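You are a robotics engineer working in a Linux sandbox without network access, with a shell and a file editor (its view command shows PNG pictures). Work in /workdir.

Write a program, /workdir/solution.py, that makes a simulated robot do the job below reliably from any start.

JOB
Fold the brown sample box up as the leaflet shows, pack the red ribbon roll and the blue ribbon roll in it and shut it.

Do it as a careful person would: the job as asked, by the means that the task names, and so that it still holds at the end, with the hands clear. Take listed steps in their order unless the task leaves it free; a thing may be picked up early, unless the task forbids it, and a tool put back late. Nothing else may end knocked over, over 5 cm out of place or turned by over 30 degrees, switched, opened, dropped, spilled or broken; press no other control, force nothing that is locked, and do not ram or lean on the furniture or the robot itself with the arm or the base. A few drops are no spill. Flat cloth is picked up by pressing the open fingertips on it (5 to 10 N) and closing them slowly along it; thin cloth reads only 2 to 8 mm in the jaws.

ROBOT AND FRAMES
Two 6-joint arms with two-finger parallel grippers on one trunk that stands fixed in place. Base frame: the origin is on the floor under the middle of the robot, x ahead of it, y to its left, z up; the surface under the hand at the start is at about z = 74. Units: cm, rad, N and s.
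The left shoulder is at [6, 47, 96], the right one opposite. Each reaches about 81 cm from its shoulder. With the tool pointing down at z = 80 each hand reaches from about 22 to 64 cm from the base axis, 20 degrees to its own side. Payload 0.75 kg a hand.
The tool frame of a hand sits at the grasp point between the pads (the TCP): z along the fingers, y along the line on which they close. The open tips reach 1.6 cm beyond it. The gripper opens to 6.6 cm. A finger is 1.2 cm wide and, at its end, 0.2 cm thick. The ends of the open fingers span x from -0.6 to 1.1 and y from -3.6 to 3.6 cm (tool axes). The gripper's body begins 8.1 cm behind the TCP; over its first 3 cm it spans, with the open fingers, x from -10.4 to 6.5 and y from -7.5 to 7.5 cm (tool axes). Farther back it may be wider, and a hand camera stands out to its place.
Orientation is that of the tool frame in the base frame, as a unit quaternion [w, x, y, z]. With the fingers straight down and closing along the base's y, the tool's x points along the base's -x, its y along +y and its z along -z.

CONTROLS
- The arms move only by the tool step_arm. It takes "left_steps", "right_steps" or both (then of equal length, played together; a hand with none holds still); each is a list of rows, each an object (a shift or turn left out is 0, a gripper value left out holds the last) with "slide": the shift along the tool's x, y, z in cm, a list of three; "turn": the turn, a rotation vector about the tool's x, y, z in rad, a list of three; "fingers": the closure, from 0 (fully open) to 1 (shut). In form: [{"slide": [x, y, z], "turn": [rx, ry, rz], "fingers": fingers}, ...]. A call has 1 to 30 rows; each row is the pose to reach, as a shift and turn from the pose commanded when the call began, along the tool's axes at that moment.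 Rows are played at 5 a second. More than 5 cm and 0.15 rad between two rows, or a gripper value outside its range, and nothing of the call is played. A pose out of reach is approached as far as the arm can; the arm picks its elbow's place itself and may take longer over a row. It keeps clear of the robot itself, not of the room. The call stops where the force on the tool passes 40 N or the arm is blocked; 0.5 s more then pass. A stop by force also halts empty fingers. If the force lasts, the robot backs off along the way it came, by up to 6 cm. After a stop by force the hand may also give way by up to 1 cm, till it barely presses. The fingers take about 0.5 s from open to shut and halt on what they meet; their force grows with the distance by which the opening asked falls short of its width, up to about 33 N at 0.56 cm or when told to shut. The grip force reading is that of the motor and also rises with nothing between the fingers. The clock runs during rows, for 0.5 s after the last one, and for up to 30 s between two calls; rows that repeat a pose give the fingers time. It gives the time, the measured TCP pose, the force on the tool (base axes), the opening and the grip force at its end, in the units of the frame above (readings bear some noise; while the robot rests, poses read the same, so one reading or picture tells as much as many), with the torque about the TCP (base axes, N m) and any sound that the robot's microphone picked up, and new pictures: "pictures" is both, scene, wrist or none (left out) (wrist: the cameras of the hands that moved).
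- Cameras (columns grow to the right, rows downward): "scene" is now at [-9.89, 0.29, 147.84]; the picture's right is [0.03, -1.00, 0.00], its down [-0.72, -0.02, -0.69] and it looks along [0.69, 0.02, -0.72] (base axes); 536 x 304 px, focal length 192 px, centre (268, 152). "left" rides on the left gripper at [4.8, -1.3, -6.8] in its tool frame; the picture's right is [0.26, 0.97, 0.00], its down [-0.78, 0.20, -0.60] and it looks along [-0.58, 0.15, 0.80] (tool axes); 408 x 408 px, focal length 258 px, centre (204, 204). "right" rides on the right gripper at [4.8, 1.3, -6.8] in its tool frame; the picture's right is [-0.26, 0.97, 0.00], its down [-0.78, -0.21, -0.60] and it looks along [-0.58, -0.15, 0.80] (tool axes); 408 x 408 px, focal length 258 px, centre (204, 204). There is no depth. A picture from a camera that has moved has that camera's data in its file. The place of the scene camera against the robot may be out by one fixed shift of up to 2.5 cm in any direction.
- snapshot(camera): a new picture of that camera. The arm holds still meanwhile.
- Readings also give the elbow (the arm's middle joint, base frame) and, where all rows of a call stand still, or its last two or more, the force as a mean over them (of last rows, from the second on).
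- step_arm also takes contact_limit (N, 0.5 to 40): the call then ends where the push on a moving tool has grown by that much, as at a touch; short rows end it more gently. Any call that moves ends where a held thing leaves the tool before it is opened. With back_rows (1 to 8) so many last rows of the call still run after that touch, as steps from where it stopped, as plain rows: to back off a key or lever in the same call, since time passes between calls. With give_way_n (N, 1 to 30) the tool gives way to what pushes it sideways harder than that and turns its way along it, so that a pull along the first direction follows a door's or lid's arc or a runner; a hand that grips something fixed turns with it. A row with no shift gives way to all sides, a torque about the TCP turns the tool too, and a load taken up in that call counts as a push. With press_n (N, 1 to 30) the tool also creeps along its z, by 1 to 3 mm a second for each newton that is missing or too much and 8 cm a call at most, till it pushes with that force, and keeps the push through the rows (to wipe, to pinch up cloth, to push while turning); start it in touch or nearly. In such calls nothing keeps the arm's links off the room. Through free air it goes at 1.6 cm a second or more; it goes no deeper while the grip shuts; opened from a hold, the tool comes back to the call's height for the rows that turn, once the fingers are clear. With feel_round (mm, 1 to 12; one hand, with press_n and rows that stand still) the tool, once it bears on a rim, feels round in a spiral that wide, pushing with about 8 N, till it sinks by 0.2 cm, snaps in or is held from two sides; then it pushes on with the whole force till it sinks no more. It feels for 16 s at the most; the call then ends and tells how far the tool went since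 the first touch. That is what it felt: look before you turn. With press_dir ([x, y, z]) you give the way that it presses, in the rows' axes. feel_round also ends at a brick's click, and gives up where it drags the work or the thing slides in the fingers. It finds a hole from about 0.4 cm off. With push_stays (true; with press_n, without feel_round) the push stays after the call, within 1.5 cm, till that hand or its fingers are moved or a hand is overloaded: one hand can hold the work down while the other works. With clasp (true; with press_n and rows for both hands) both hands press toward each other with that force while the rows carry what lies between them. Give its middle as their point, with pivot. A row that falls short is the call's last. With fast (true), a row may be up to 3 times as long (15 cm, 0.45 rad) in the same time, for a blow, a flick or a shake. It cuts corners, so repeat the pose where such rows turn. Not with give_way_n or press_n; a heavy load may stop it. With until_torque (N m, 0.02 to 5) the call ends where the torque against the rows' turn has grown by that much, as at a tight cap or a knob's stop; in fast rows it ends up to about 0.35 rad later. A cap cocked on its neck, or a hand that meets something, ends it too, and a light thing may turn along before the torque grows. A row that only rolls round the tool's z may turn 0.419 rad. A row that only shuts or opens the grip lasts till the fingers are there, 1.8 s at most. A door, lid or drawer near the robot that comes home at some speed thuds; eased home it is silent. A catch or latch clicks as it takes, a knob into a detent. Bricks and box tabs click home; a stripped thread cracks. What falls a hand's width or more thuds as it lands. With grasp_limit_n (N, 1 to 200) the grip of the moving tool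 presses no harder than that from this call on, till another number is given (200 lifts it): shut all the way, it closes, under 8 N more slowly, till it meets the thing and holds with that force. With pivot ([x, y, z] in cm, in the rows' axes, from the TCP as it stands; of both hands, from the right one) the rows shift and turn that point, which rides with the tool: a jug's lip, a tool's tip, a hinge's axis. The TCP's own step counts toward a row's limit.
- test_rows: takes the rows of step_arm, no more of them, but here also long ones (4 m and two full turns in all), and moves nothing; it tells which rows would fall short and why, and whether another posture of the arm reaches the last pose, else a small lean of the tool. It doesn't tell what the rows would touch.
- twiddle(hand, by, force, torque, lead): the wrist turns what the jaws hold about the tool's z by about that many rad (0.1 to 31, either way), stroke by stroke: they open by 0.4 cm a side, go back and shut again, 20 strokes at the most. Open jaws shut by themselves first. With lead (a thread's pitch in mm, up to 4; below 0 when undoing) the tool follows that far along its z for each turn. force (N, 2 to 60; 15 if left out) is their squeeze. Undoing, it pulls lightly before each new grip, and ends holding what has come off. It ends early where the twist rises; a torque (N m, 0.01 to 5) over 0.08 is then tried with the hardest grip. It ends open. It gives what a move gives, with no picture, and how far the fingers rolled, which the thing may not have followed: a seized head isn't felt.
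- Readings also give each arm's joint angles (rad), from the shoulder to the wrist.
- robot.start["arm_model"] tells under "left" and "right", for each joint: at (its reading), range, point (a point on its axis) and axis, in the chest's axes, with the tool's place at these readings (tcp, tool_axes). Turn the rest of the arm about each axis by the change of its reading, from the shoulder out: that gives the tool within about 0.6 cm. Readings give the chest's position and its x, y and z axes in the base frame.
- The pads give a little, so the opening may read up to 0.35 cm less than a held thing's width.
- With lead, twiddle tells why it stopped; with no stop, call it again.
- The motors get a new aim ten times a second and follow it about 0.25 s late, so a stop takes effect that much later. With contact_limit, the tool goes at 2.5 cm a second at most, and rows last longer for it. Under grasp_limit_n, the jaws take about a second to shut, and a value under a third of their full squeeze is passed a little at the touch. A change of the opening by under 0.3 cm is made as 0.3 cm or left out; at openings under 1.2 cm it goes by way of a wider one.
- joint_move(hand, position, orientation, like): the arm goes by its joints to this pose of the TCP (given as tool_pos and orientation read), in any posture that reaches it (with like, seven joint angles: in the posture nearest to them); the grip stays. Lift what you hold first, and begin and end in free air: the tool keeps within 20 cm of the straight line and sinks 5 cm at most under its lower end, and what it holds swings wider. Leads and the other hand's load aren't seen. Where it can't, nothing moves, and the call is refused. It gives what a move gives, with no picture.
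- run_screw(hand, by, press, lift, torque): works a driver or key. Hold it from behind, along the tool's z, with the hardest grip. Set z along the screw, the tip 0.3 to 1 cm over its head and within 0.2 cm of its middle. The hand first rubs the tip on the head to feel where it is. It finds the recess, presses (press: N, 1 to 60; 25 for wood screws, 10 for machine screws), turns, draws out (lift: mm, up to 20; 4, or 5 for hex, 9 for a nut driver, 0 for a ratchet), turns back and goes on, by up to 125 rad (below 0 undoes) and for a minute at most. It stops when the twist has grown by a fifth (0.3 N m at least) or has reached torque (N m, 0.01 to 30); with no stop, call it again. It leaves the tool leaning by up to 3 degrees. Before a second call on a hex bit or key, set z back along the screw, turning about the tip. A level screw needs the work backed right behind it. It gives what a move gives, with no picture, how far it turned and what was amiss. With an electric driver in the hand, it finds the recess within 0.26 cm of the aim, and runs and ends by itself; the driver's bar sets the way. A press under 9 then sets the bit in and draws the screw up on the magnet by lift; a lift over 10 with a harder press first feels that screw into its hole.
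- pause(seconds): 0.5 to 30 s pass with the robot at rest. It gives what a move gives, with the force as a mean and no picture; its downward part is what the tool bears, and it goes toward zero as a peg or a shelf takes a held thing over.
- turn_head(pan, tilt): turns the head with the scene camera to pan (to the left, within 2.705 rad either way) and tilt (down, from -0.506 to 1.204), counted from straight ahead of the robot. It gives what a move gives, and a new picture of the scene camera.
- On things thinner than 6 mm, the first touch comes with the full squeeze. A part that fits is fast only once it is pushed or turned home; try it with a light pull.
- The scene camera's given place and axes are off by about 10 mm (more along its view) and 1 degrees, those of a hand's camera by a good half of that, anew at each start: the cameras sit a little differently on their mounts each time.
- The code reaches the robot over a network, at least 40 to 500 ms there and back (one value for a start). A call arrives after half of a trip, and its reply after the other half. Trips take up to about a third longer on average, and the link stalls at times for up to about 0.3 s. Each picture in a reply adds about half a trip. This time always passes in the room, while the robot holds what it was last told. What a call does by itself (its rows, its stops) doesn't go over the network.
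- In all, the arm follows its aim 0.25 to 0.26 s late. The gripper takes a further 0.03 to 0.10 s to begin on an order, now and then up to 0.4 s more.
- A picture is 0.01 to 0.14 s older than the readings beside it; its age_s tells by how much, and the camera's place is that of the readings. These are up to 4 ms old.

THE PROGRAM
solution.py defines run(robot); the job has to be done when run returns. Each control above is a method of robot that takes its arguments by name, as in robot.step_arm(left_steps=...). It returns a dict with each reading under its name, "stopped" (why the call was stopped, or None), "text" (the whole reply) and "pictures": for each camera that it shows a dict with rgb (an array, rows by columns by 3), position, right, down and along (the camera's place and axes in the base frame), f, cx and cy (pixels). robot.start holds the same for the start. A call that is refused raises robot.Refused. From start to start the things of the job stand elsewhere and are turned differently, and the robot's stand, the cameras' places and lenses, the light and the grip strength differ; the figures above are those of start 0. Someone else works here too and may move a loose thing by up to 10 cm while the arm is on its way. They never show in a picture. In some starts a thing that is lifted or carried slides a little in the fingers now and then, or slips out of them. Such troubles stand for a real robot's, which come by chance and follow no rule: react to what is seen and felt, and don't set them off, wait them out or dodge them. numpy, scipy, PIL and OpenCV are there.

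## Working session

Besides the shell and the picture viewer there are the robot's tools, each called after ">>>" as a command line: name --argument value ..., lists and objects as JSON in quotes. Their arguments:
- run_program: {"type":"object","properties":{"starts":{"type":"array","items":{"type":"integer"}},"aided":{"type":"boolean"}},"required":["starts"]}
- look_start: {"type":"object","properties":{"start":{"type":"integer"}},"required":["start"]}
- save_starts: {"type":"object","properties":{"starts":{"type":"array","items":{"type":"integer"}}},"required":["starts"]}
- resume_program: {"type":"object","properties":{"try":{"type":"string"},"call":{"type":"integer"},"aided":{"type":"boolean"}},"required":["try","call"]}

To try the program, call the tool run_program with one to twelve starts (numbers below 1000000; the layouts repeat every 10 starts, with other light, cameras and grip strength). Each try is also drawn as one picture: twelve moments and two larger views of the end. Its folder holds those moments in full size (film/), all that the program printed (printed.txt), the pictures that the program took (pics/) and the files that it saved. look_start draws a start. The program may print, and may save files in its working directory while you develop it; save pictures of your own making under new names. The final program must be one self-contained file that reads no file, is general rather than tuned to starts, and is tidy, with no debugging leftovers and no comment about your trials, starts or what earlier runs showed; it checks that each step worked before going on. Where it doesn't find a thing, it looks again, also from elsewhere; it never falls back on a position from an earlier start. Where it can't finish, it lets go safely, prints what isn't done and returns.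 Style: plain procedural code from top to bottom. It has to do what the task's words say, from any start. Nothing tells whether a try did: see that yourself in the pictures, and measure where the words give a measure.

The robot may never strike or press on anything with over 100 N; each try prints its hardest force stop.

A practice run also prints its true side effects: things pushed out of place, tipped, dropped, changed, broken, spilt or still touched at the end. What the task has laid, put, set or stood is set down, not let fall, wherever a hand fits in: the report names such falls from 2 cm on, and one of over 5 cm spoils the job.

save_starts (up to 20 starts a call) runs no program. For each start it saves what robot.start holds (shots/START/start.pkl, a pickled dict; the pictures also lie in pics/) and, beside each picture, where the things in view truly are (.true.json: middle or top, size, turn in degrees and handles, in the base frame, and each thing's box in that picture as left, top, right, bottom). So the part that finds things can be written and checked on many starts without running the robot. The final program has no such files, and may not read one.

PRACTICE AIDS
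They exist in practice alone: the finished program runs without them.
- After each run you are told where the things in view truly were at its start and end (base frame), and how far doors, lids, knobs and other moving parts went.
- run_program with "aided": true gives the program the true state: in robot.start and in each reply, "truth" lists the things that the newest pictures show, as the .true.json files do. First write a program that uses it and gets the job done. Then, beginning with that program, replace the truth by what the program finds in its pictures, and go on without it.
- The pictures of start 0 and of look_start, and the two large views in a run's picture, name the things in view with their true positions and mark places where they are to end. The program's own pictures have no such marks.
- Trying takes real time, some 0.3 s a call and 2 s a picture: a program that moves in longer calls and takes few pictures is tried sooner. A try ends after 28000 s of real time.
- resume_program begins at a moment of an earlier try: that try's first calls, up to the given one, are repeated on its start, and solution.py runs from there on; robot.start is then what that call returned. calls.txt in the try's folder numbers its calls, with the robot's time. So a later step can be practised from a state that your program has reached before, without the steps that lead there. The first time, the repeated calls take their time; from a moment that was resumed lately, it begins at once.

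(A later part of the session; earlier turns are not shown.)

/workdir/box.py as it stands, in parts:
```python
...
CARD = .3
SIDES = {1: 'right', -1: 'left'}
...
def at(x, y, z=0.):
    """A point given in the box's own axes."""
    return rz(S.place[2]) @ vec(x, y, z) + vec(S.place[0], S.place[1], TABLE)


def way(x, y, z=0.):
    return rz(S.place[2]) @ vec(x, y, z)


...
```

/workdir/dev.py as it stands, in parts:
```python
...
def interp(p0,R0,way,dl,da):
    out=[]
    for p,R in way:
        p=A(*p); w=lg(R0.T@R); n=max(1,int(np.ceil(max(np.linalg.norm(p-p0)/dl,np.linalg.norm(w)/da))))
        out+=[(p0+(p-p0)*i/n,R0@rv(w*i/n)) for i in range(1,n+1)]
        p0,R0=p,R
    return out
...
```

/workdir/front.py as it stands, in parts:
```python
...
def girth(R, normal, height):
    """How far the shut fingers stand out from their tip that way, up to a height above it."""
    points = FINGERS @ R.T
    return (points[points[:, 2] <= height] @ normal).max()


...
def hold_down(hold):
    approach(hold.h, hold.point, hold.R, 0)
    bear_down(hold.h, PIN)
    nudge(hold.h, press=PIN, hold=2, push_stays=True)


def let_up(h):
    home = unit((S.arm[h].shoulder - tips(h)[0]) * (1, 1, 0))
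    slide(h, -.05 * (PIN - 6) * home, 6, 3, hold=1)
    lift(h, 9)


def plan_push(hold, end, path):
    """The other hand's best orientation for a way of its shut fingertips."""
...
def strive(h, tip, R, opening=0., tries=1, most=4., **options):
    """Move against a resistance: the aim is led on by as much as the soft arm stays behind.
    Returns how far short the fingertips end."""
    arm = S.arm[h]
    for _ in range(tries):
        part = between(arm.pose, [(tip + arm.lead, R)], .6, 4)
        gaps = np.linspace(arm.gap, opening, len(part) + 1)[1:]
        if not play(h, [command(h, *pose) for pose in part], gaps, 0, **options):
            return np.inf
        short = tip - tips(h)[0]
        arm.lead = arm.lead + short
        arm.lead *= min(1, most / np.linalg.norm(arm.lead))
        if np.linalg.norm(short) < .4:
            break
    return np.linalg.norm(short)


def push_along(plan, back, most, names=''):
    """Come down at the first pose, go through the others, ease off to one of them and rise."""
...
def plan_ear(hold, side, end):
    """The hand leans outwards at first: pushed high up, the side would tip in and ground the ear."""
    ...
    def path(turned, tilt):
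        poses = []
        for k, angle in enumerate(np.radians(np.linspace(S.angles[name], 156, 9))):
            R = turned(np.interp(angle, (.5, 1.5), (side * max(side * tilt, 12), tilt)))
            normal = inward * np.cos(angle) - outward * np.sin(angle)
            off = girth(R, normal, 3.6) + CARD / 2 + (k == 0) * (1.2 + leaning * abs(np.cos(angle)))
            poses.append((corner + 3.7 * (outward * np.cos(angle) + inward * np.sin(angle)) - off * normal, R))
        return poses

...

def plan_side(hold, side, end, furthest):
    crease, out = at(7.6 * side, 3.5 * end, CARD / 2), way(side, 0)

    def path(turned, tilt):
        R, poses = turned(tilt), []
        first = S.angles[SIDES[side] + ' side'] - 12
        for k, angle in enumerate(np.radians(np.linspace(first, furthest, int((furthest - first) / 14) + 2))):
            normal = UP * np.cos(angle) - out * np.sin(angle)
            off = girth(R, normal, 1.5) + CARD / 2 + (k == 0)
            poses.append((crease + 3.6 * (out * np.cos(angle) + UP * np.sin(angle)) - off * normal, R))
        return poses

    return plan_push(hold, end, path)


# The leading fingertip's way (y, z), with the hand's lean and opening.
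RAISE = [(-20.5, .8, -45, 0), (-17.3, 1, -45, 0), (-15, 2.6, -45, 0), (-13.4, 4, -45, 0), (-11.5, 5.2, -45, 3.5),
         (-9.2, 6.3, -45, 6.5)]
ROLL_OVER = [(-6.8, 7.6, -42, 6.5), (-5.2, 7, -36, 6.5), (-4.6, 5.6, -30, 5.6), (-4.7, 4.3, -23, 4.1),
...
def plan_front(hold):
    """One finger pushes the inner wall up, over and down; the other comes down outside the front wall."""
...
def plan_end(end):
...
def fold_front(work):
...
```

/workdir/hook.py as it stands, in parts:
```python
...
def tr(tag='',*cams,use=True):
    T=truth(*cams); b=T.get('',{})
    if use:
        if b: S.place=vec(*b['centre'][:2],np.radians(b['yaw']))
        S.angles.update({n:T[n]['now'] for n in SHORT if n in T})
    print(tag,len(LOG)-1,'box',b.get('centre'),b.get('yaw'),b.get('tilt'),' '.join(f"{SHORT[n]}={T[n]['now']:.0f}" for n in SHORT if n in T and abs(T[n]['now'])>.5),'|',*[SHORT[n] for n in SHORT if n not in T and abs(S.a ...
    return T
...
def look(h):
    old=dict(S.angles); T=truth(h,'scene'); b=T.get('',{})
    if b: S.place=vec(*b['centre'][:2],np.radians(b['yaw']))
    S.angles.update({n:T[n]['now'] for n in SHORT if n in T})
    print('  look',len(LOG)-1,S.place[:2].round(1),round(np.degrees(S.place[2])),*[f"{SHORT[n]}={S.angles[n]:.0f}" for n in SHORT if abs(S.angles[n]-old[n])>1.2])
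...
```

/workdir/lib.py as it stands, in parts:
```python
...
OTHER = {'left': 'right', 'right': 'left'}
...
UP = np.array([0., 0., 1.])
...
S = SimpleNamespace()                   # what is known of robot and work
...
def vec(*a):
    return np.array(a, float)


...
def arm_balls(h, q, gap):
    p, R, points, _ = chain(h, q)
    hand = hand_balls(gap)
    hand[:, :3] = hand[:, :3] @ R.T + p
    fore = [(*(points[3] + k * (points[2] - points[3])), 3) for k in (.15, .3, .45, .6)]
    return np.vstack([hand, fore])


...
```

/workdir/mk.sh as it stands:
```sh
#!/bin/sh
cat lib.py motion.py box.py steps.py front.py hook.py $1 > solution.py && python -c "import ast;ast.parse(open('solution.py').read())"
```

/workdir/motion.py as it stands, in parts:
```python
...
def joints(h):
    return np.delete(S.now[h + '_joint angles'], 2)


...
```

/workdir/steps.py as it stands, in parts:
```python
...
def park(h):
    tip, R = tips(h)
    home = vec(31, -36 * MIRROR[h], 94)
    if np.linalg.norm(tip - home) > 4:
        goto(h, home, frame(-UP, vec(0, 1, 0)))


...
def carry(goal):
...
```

>>> resume_program --try "041_start1" --call 347 --aided true

```text
start 1: the program ran to its end; ended at 635 s after 43 calls; force stops 0; side effects: wj box is still touched; wj box right back ear is still touched; picture: runs/042_start1/film.png
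truly, at the start (base frame, cm): brown sample box middle [45.9, 3.9, 74.1], turned -178.0 degrees; ribbon roll middle [35.3, 30.0, 74.9], turned -91.0 degrees; brown sample box inside top [45.9, 3.8, 74.3], turned -178.0 degrees; ribbon roll middle [47.2, 32.2, 74.9], turned -73.0 degrees; brown sample box right front ear middle [35.4, 14.3, 74.1], turned to -0.0 degrees (shut 90.0, open 0.0); brown sample box inner wall middle [45.3, 20.1, 74.1], turned to 0.0 degrees (shut 90.0, open 0.0); brown sample box wall top middle [45.4, 17.3, 74.1], turned to -0.0 degrees (shut 90.0, open 0.0); brown sample box front wall middle [45.5, 14.6, 74.1], turned to -0.0 degrees (shut 90.0, open 0.0); brown sample box lid flap middle [47.2, -26.4, 74.1], turned to 0.0 degrees (shut 90.0, open 0.0); brown sample box right side middle [35.8, 3.5, 74.1], turned to -0.0 degrees (shut 90.0, open 0.0); brown sample box left front ear middle [55.6, 15.1, 74.1], turned to -0.0 degrees (shut 90.0, open 0.0); loom cam middle [45.8, -99.5, 74.6], turned 25.0 degrees
truly, at the end (base frame, cm): brown sample box middle [39.4, -3.3, 74.2], turned -176.0 degrees; ribbon roll middle [35.3, 30.0, 74.9], turned -91.0 degrees; brown sample box inside top [39.4, -3.4, 74.3], turned -176.0 degrees; ribbon roll middle [47.2, 32.2, 74.9], turned -73.0 degrees; brown sample box right back ear middle [33.7, -14.2, 76.5], turned to 12.4 degrees (shut 90.0, open 0.0); brown sample box front wall middle [38.6, 7.3, 74.1], turned to 0.4 degrees (shut 90.0, open 0.0); brown sample box back wall middle [40.2, -13.9, 74.2], turned to -1.4 degrees (shut 90.0, open 0.0); brown sample box left side middle [47.3, -2.7, 76.6], turned to 84.4 degrees (shut 90.0, open 0.0); brown sample box right side middle [32.4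, -3.8, 76.6], turned to 103.6 degrees (shut 90.0, open 0.0); brown sample box inner wall middle [38.3, 12.5, 75.4], turned to 31.7 degrees (shut 90.0, open 0.0); brown sample box right front ear middle [30.4, 6.6, 76.8], turned to -25.0 degrees (shut 90.0, open 0.0); brown sample box right lid wing middle [31.9, -24.9, 74.2], turned to 0.2 degrees (shut 90.0, open 0.0); brown sample box lid middle [40.9, -23.9, 74.1], turned to 1.1 degrees (shut 90.0, open 0.0); brown sample box left back ear middle [48.4, -13.2, 76.7], turned to -8.5 degrees (shut 90.0, open 0.0); brown sample box lid flap middle [41.6, -33.5, 74.2], turned to 0.0 degrees (shut 90.0, open 0.0); box leaflet middle [75.4, 0.4, 87.3], turned -85.0 degrees
truly, parts that move: brown sample box right front ear turns from 90 (shut) to 0 (open) degrees: -0 at the start, -25 to -0 on the way, -25 at the end; brown sample box inner wall turns from 90 (shut) to 0 (open) degrees: 0 at the start, 0 to 31.7 on the way, 31.7 at the end; brown sample box wall top turns from 90 (shut) to 0 (open) degrees: -0 at the start, -0.5 to -0 on the way, -0.5 at the end; brown sample box front wall turns from 90 (shut) to 0 (open) degrees: -0 at the start, -0.1 to 0.4 on the way, 0.4 at the end; brown sample box lid flap turns from 90 (shut) to 0 (open) degrees: 0 at the start, 0 to 0 on the way, 0 at the end; brown sample box right side turns from 90 (shut) to 0 (open) degrees: -0 at the start, -0 to 103.6 on the way, 103.6 at the end; brown sample box left front ear turns from 90 (shut) to 0 (open) degrees: -0 at the start, -23.2 to 0.5 on the way, -8.6 at the end; brown sample box left side turns from 90 (shut) to 0 (open) degrees: 81 at the start, 80.9 to 144.9 on the way, 84.4 at the end
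start 2 box [38.6, -3.2, 74.1] -180.0 0 LS=84 RS=88 LFE=-9 RFE=-25 LBE=-9 RBE=-25 IW=32 |
(10, 0, -1)
7 [11.5 10.4  0.9] g0.0 [1. 2. 2.] t 0 RS=88 RBE=-25 BW=0
10 [10.7 10.2  1.6] g0.0 [ 0.  1. -5.] t 0 RS=88 RBE=-25 BW=0
13 [10.5 10.9  0.8] g0.0 [1. 1. 3.] t 0 RS=88 BW=0
16 [ 9.9 10.7  1.5] g0.0 [ 2.  0. -5.] t 0 RS=88 RBE=-12 BW=0
19 [ 9.7 11.4  0.9] g0.0 [ 0. -2.  2.] t 0 RS=88 RBE=-8 BW=0
22 [ 8.9 11.2  1.3] g0.0 [4. 5. 1.] t 0 RS=88 RBE=-1 BW=0
25 [ 8.8 11.6  1. ] g0.0 [-1. -3. -0.] t 0 RS=90 RBE=-0 BW=0
28 [ 8.1 11.5  1.4] g0.0 [5. 5. 2.] t 0 RS=97 RBE=2 BW=0
31 [ 7.6 11.3  1.3] g0.0 [4. 3. 4.] t 0 RS=99 RBE=12 BW=0
34 [ 7.6 11.2  1.2] g0.0 [5. 0. 4.] t 0 RS=99 RBE=12 BW=-0
37 [ 7.1 11.9  1. ] g0.0 [7. 4. 3.] t 0 RS=101 RBE=12 BW=-0
40 [ 6.3 11.9  1. ] g0.0 [11.  7.  4.] t 0 RS=102 RBE=12 BW=-1
43 [ 6.2 11.3  1.1] g0.0 [11.  7.  2.] t 0 RS=104 RBE=12 BW=-1
[ -7.87  -9.1  -77.93]
```

```bash
cd /workdir
python - <<'E'
s=open('front.py').read()
s=s.replace('''        arm.lead = arm.lead + short
        arm.lead *= min(1, most / np.linalg.norm(arm.lead))
        if np.linalg.norm(short) < .4:
            break
''','''        arm.lead = arm.lead + short - np.clip(short, -.25, .25)
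        arm.lead *= most / max(most, np.linalg.norm(arm.lead))
        if np.linalg.norm(short) < .5:
            break
''')
a=s.index('def plan_side('); b=s.index("# The leading fingertip's way")
s=s[:a]+'''def plan_side(hold, side, end, furthest):
    """Push a side in, or out if it stands steeper than that."""
    crease, out = at(7.6 * side, 3.5 * end, CARD / 2), way(side, 0)
    first = S.angles[SIDES[side] + ' side']
    sense = np.sign(furthest - first)

    def path(turned, tilt):
        R, poses = turned(tilt), []
        for k, angle in enumerate(np.radians(np.linspace(first, furthest, int(abs(furthest - first) / 14) + 2))):
            normal = sense * (UP * np.cos(angle) - out * np.sin(angle))
            off = girth(R, normal, 1.5) + CARD / 2 + (k == 0) * 1.4
            poses.append((crease + 3.6 * (out * np.cos(angle) + UP * np.sin(angle)) - off * normal, R))
        return poses

    return plan_push(hold, end, path)


'''+s[b:]
s=s.replace("            R = turned(np.interp(angle, (.5, 1.5), (side * max(side * tilt, 12), tilt)))\n","            R = turned(tilt)\n")
open('front.py','w').write(s)
E
cat > x5.py <<'E'
ALL='LS RS LFE RFE LBE RBE FW'
def test():
    S.angles.update({'left side':84,'right side':89,'right front ear':-25,'right back ear':-25,'inner wall':32,'left front ear':-9,'left back ear':-9})
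    S.rolls={1:vec(35.3,30),2:vec(47.2,32.2)}
    tr('start','right','scene')
    hold=SimpleNamespace(h='left',balls=arm_balls('left',joints('left'),0)); h='right'
    for side in SIDES:
        q=plan_side(hold,side,1,68); print(q.info); push_along(q,0,2,ALL); look(h)
        q=plan_ear(hold,side,1); print(q.info); push_along(q,4,2,ALL); look(h)
    park(h); let_up(hold.h)
    p=plan_end(-1); hold=p.hold; h=OTHER[hold.h]
    print('%.1f'%p.score,hold.h,hold.info)
    park(h); hold_down(hold); look(hold.h)
    for side in SIDES:
        q=plan_ear(hold,side,-1); print(q.info); push_along(q,4,2,ALL); look(h)
    for side in SIDES:
        q=plan_side(hold,side,-1,95); print(q.info); push_along(q,0,2,ALL); look(h)
    if min(S.angles['left front ear'],S.angles['right front ear'])<60: return
    fold_front(plan_front(hold))
    let_up(hold.h); look(h)
E
./mk.sh x5.py
```

```text
(no output)
```

>>> resume_program --try "041_start1" --call 347 --aided true

```text
start 1: the program ran to its end; ended at 758 s after 115 calls; force stops 0; side effects: wj box is still touched; picture: runs/043_start1/film.png
truly, at the start (base frame, cm): brown sample box middle [45.9, 3.9, 74.1], turned -178.0 degrees; ribbon roll middle [35.3, 30.0, 74.9], turned -91.0 degrees; brown sample box inside top [45.9, 3.8, 74.3], turned -178.0 degrees; ribbon roll middle [47.2, 32.2, 74.9], turned -73.0 degrees; brown sample box right front ear middle [35.4, 14.3, 74.1], turned to -0.0 degrees (shut 90.0, open 0.0); brown sample box inner wall middle [45.3, 20.1, 74.1], turned to 0.0 degrees (shut 90.0, open 0.0); brown sample box wall top middle [45.4, 17.3, 74.1], turned to -0.0 degrees (shut 90.0, open 0.0); brown sample box front wall middle [45.5, 14.6, 74.1], turned to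 -0.0 degrees (shut 90.0, open 0.0); brown sample box lid flap middle [47.2, -26.4, 74.1], turned to 0.0 degrees (shut 90.0, open 0.0); brown sample box right side middle [35.8, 3.5, 74.1], turned to -0.0 degrees (shut 90.0, open 0.0); brown sample box left front ear middle [55.6, 15.1, 74.1], turned to -0.0 degrees (shut 90.0, open 0.0); loom cam middle [45.8, -99.5, 74.6], turned 25.0 degrees
truly, at the end (base frame, cm): brown sample box middle [43.4, -2.2, 74.1], turned -180.0 degrees; ribbon roll middle [35.3, 30.0, 74.9], turned -91.0 degrees; brown sample box inside top [43.4, -2.4, 74.3], turned -180.0 degrees; ribbon roll middle [47.2, 32.2, 74.9], turned -73.0 degrees; brown sample box back wall middle [43.4, -12.8, 74.2], turned to 0.4 degrees (shut 90.0, open 0.0); brown sample box left back ear middle [51.9, -12.7, 76.5], turned to -1.2 degrees (shut 90.0, open 0.0); brown sample box left side middle [51.8, -2.2, 76.5], turned to 72.3 degrees (shut 90.0, open 0.0); brown sample box right back ear middle [35.7, -12.8, 76.6], turned to -0.9 degrees (shut 90.0, open 0.0); brown sample box right side middle [35.7, -2.3, 76.6], turned to 89.2 degrees (shut 90.0, open 0.0); brown sample box left front ear middle [51.6, 8.6, 76.5], turned to 1.8 degrees (shut 90.0, open 0.0); brown sample box lid middle [43.5, -22.9, 74.2], turned to -0.4 degrees (shut 90.0, open 0.0); brown sample box front wall middle [43.3, 8.4, 74.2], turned to 0.0 degrees (shut 90.0, open 0.0); brown sample box left lid wing middle [52.6, -23.2, 74.2], turned to 0.1 degrees (shut 90.0, open 0.0); brown sample box right lid wing middle [34.4, -23.3, 74.2], turned to 0.2 degrees (shut 90.0, open 0.0); brown sample box right front ear middle [35.8, 8.5, 76.6], turned to 3.0 degrees (shut 90.0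, open 0.0); brown sample box inner wall middle [43.3, 13.6, 75.4], turned to 31.4 degrees (shut 90.0, open 0.0)
truly, parts that move: brown sample box right front ear turns from 90 (shut) to 0 (open) degrees: -0 at the start, -25 to 13.9 on the way, 3 at the end; brown sample box inner wall turns from 90 (shut) to 0 (open) degrees: 0 at the start, 0 to 31.7 on the way, 31.4 at the end; brown sample box wall top turns from 90 (shut) to 0 (open) degrees: -0 at the start, -0.5 to 0.1 on the way, -0.3 at the end; brown sample box front wall turns from 90 (shut) to 0 (open) degrees: -0 at the start, -5 to 2 on the way, 0 at the end; brown sample box lid flap turns from 90 (shut) to 0 (open) degrees: 0 at the start, 0 to 0 on the way, 0 at the end; brown sample box right side turns from 90 (shut) to 0 (open) degrees: -0 at the start, -0 to 107.7 on the way, 89.2 at the end; brown sample box left front ear turns from 90 (shut) to 0 (open) degrees: -0 at the start, -8.6 to 9.5 on the way, 1.8 at the end; brown sample box left side turns from 90 (shut) to 0 (open) degrees: 84.4 at the start, 71.7 to 126.6 on the way, 72.3 at the end
start 2 box [38.6, -3.2, 74.1] -180.0 0 LS=84 RS=88 LFE=-9 RFE=-25 LBE=-9 RBE=-25 IW=32 |
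(10, 0, 1)
10 [7.6 3.9 4. ] g0.0 [-10.  -6.  -4.] t 0 LS=84 RS=78 LFE=-9 RFE=-23 LBE=-9 RBE=-23 FW=0
  look 14 [38.4 -3.4] -180 RS=78 RFE=-23 RBE=-23
(10, 0, 1)
28 [4.5 4.8 1.5] g0.0 [-5. -6. -4.] t 0 LS=84 RS=99 LFE=-8 RFE=-23 LBE=-8 RBE=-1 FW=0
  look 32 [41.2 -2.6] -166 RS=89 RBE=-1
(10, 15, 1)
38 [-8.   3.4  3.6] g0.0 [13.  4.  2.] t 0 LS=72 RS=89 LFE=-8 RFE=-23 LBE=-8 RBE=-1 FW=0
  look 42 [41.2 -2.6] -166 LS=72
(10, 15, 1)
blocked 4
50 [-5.9 12.6  2. ] g0.0 [-14.   3.  -0.] t 1 LS=127 RS=89 LFE=-8 RFE=-23 LBE=10 RBE=-1 FW=2
  look 54 [40.8 -2.9] -169 LS=84 LBE=2
0.4 right (32, 40, np.float64(-3.6))
  look 67 [40.6 -1.7] -168
(10, 0, 1)
81 [ 4.3 -4.9  1.4] g0.0 [-4. 10. -4.] t 0 LS=84 RS=96 LFE=-8 RFE=3 RBE=-1 FW=-0
  look 85 [43.9 -2.6] 178 RFE=3
(10, 15, 1)
blocked 4
93 [ -6.1 -12.4   1.6] g0.0 [-14.  -1.  -2.] t 1 LS=124 RS=89 LFE=10 RFE=3 RBE=-1 FW=-5
  look 97 [43.4 -2.3] -180 LFE=2 LBE=-1
(10, 0, 1)
102 [ 8.2 -3.4  3.8] g0.0 [ 6. -8.  2.] t 0 LS=84 RS=96 LFE=2 RFE=3 RBE=-1 FW=-0
  look 106 [43.4 -2.2] -180
(25, 15, 1)
111 [-9.2 -3.8  3.7] g0.0 [-12.   8.  -4.] t 0 LS=96 RS=89 LFE=2 RFE=3 LBE=-1 RBE=-1 FW=0
  look 115 [43.4 -2.2] -180 LS=72
```

```bash
cd /workdir && ls && wc -l lib.py motion.py box.py steps.py front.py hook.py x5.py
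```

```text
an.py
ba.py
box.py
cal.py
dev.py
e1.py
e2.py
e3.py
e4.py
e5.py
e6.py
e7.py
fing.py
front.py
hook.py
k1.py
lg.py
lib.py
mk.sh
mont.py
motion.py
o1.py
off.py
pics
runs
shots
solution.py
start0
steps.py
t1.py
top.py
top2.py
tpl.pkl
tru.py
v
vw.py
x1.py
x2.py
x3.py
x4.py
x5.py
x6.py
  154 lib.py
  139 motion.py
   99 box.py
  225 steps.py
  162 front.py
   52 hook.py
   20 x5.py
  851 total
```

```bash
cd /workdir && cat lib.py motion.py
```

```text
import re
from types import SimpleNamespace

import cv2
import numpy as np
from scipy.optimize import least_squares
from scipy.spatial.transform import Rotation

HANDS = ('left', 'right')
OTHER = {'left': 'right', 'right': 'left'}
MIRROR = {'left': -1, 'right': 1}
TABLE = 74.0
UP = np.array([0., 0., 1.])
TIP = np.array([.39, 0., 1.6])          # midway between the fingertips, tool frame
FULL_GAP = 6.6
SAG = np.radians([.3, .16, .17, .3, .3, 0])         # give of each joint per N m
DRAG = np.radians([.22, .75, .55, .3, .3, .35])     # lag of each joint from friction
S = SimpleNamespace()                   # what is known of robot and work


class GiveUp(Exception):
    pass


# ---------------------------------------------------------------- geometry

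def vec(*a):
    return np.array(a, float)


def unit(v):
    return v / np.linalg.norm(v)


def rot(v):
    return cv2.Rodrigues(np.asarray(v, float))[0]


def rotvec(R):
    return Rotation.from_matrix(R).as_rotvec()


def about(axis, degrees):
    return rot(np.asarray(axis, float) * np.radians(degrees))


def rz(a):
    c, s = np.cos(a), np.sin(a)
    return np.array([[c, -s, 0], [s, c, 0], [0, 0, 1]])


def ry(a):
    c, s = np.cos(a), np.sin(a)
    return np.array([[c, 0, s], [0, 1, 0], [-s, 0, c]])


def frame(z, y):
    """Tool orientation with the fingers along z, closing along y."""
    z = unit(np.asarray(z, float))
    y = unit(y - z * (y @ z))
    return np.array([np.cross(y, z), y, z]).T


# ---------------------------------------------------------------- arm model

def read_arm(model):
    point, at = np.array(model['point']), model['at']
    upper, fore = point[3] - point[1], point[5] - point[3]
    radial = np.cross(model['axis'][1], UP)
    return SimpleNamespace(
        shoulder=point[1] + np.round(S.now['chest position']),
        upper=np.linalg.norm(upper), fore=np.linalg.norm(fore),
        hand=np.linalg.norm(model['tcp'] - point[5]),
        bend=np.arctan2(upper @ radial, upper[2]) - at[1],
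        limits=np.delete(model['range'], 2, 0), offset=np.zeros(6), gap=FULL_GAP)


def chain(h, q):
    """TCP, orientation, and a point on each joint's axis with that axis."""
    arm, s = S.arm[h], MIRROR[h]
    waist = rz(s * q[0])
    fore = waist @ ry(q[1] + q[2])
    rolled = fore @ rz(s * q[3])
    R = rolled @ ry(q[4]) @ rz(s * q[5])
    elbow = arm.shoulder + arm.upper * (waist @ ry(q[1] + arm.bend))[:, 2]
    wrist = elbow + arm.fore * fore[:, 2]
    points = np.array([arm.shoulder, arm.shoulder, elbow, wrist, wrist, wrist])
    axes = np.array([s * UP, waist[:, 1], waist[:, 1], s * fore[:, 2], rolled[:, 1], s * R[:, 2]])
    return wrist + arm.hand * R[:, 2], R, points, axes


def solve(h, tip, R):
    """Joint angles that put the fingertips there, or None if too far."""
    arm, s = S.arm[h], MIRROR[h]
    w = tip - R @ TIP - arm.hand * R[:, 2] - arm.shoulder
    d = np.linalg.norm(w)
    if not 8 < d < arm.upper + arm.fore:
        return None
    azimuth, line = np.arctan2(w[1], w[0]), np.arccos(w[2] / d)
    a1 = line - np.arccos((d * d + arm.upper ** 2 - arm.fore ** 2) / (2 * d * arm.upper))
    a2 = line + np.arccos((d * d + arm.fore ** 2 - arm.upper ** 2) / (2 * d * arm.fore))
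    m = (rz(azimuth) @ ry(a2)).T @ R
    return vec(s * azimuth, a1 - arm.bend, a2 - a1 + arm.bend, s * np.arctan2(m[1, 2], m[0, 2]),
               np.arccos(np.clip(m[2, 2], -1, 1)), s * np.arctan2(m[2, 1], -m[2, 0]))


def ease(h, q):
    """How far (rad) the posture is from a joint's end, a stretched elbow or a straight wrist."""
    if q is None:
        return -1.
    low, high = S.arm[h].limits.T
    return min((q - low).min(), (high - q).min(), (q[2] - .3) / 2, q[4] - .2)


def weight_torque(h, q):
    p, R, points, axes = chain(h, q)
    masses = ((.8, .3 * points[1] + .7 * points[2], 1), (.32, .75 * points[2] + .25 * points[3], 2),
              (.41, .22 * points[2] + .78 * points[3], 3), (.12, points[4], 4),
              (.55, p - 11 * R[:, 2] - 1.5 * R[:, 0], 5))
    torque = np.zeros(6)
    for mass, centre, last in masses:
        moment = np.cross(centre - points[:last + 1], -.0981 * mass * UP)
        torque[:last + 1] += (moment * axes[:last + 1]).sum(1)
    return torque


def hand_balls(gap):
    """The hand as balls (x, y, z, radius) in the tool frame."""
    balls = [(0, y, -9.8, 1.9) for y in (-6, -4, -2, 0, 2, 4, 6)]
    balls += [(0, 0, z, 3.3) for z in (-13, -16.5, -20)]
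    balls += [(-4.5, 0, -12, 2.6), (-7.7, 0, -11, 3), (2.5, 0, -9.5, 2.2), (4.8, 0, -8.2, 2.5)]
    for s in (-1, 1):
        balls += [(x, s * (gap / 2 + y), z, r) for x, y, z, r in
                  ((.3, .6, -.2, .9), (.2, 1.1, -2, 1.4), (.1, 1.5, -4.2, 1.8), (0, 1.8, -6.8, 2.1))]
    return np.array(balls, float)


def arm_balls(h, q, gap):
    p, R, points, _ = chain(h, q)
    hand = hand_balls(gap)
    hand[:, :3] = hand[:, :3] @ R.T + p
    fore = [(*(points[3] + k * (points[2] - points[3])), 3) for k in (.15, .3, .45, .6)]
    return np.vstack([hand, fore])


def ball_gap(a, b):
    return (np.linalg.norm(a[:, None, :3] - b[None, :, :3], axis=2) - a[:, None, 3] - b[None, :, 3]).min()


def room_gap(balls):
    """Clearance of a hand, fingers aside, from the table and from the robot's deck."""
    body = balls[balls[:, 3] > 1.85]
    deck = np.hypot(np.maximum(body[:, 0] - 18, 0), np.maximum(body[:, 2] - 83, 0))
    return (np.minimum(body[:, 2] - TABLE, deck) - body[:, 3]).min()


# ---------------------------------------------------------------- moving

def call(name, **arguments):
    reply = getattr(S.robot, name)(**arguments)
    if 't' in reply:
        S.now = reply
    return reply


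def joints(h):
    return np.delete(S.now[h + '_joint angles'], 2)


def tips(h):
    """Where the fingertips are, and how the hand is turned."""
    p, R = chain(h, joints(h) + S.arm[h].offset)[:2]
    return p + R @ TIP, R


def gap(h):
    return S.now[h + '_finger_gap']


def push(h):
    return S.now[h + '_force'][2]


def take_stock(h):
    """Start afresh from the measured pose."""
    arm = S.arm[h]
    arm.q, arm.lag, arm.pose = joints(h), np.zeros(6), tips(h)
    arm.sent, arm.lead = chain(h, arm.q)[:2], np.zeros(3)


def command(h, tip, R):
    """The pose to ask for so that the soft arm gets its fingertips there."""
    arm = S.arm[h]
    q = solve(h, tip, R)
    if q is None:
        raise GiveUp('a place is out of reach of the %s arm' % h)
    q = q - arm.offset
    arm.lag = np.clip(arm.lag + (q - arm.q) / .002, -1, 1)
    arm.q, arm.pose = q, (tip, R)
    return chain(h, q - SAG * weight_torque(h, q) + DRAG * arm.lag)[:2]


def goto(h, tip, R):
    """A move by the joints through free air."""
    arm = S.arm[h]
    arm.sent = p, turned = command(h, tip, R)
    arm.lead = np.zeros(3)
    reply = call('joint_move', hand=h, position=p.tolist(), like=np.insert(arm.q, 2, 0).tolist(),
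                 orientation=np.roll(Rotation.from_matrix(turned).as_quat(), 1).tolist())
    if reply['stopped']:
        take_stock(h)


def between(start, way, step, degrees):
    poses, (p0, R0) = [], start
    for p, R in way:
        turn = rotvec(R0.T @ R)
        n = int(max(np.linalg.norm(p - p0) / step, np.degrees(np.linalg.norm(turn)) / degrees) + .999) or 1
        poses += [(p0 + (p - p0) * k / n, R0 @ rot(turn * k / n)) for k in range(1, n + 1)]
        p0, R0 = p, R
    return poses


def play(h, poses, gaps, hold, press=0, **options):
    """Send commanded poses as rows; False if a force stopped them."""
    arm = S.arm[h]
    gaps = np.broadcast_to(arm.gap if gaps is None else gaps, len(poses))
    rows = list(zip(poses, gaps))
    rows += rows[-1:] * hold
    while rows:
        (p0, R0), part = arm.sent, rows[:30]
        steps = [{'slide': (R0.T @ (p - p0)).tolist(), 'turn': rotvec(R0.T @ R).tolist(),
                  'fingers': float(np.clip(1 - g / FULL_GAP, 0, 1))} for (p, R), g in part]
        if press:
            options.update(press_n=float(press), press_dir=(tips(h)[1].T @ -UP).tolist())
        stopped = call('step_arm', **{h + '_steps': steps}, **options)['stopped'] or ''
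        row = re.search(r'row (\d+)', stopped)
        done = min(max(int(row[1]), 1), len(part)) if row else len(part)
        arm.sent, arm.gap = part[done - 1]
        rows = rows[done:]
        if stopped and 'left the tool' not in stopped:
            take_stock(h)
            return False
    return True


def follow(h, way, step=3., degrees=6., gaps=None, hold=0, **options):
    """Take the fingertips through these poses."""
    poses = [command(h, *pose) for pose in between(S.arm[h].pose, way, step, degrees)]
    return play(h, poses, gaps, hold, **options)


def nudge(h, way=None, press=0, gaps=None, hold=0, **options):
    """Rows counted from the last aim, for work in touch; with press the force sets the height."""
    arm = S.arm[h]
    (tip0, R0), (p0, sent) = arm.pose, arm.sent
    way = way or [arm.pose]
    poses = [(p0 + sent @ R0.T @ (tip - tip0 - (R - R0) @ TIP), sent @ R0.T @ R) for tip, R in way]
    arm.pose = way[-1]
    return play(h, poses, gaps, hold, press, **options)


def swung(pose, point, axis, degrees):
    turn = about(axis, degrees)
    return point + turn @ (pose[0] - point), turn @ pose[1]


def swing(h, point, axis, degrees, step):
    n = int(abs(degrees) / step + .999) or 1
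    return [swung(S.arm[h].pose, point, axis, degrees * k / n) for k in range(1, n + 1)]


def lift(h, rise, gaps=None):
    tip, R = S.arm[h].pose
    nudge(h, between((tip, R), [(tip + rise * UP, R)], 1.5, 6), gaps=gaps)
    goto(h, *tips(h))


def drifting(poses, shift):
    return [(p + shift * (k + 1) / len(poses), R) for k, (p, R) in enumerate(poses)]


def slide(h, shift, press, rows=4, **options):
    return nudge(h, drifting([S.arm[h].pose] * rows, shift), press, **options)


def bear_down(h, force):
    """Touch down and press. The arm is drawn in meanwhile, or its give would shove the work away."""
    home = unit((S.arm[h].shoulder - tips(h)[0]) * (1, 1, 0))
    nudge(h, press=6, hold=7)
    steps = int((force - 6) / 9 + .999)
    for k in range(1, steps + 1):
        slide(h, home * .05 * (force - 6) / steps, 6 + (force - 6) * k / steps, 3, hold=1)
```

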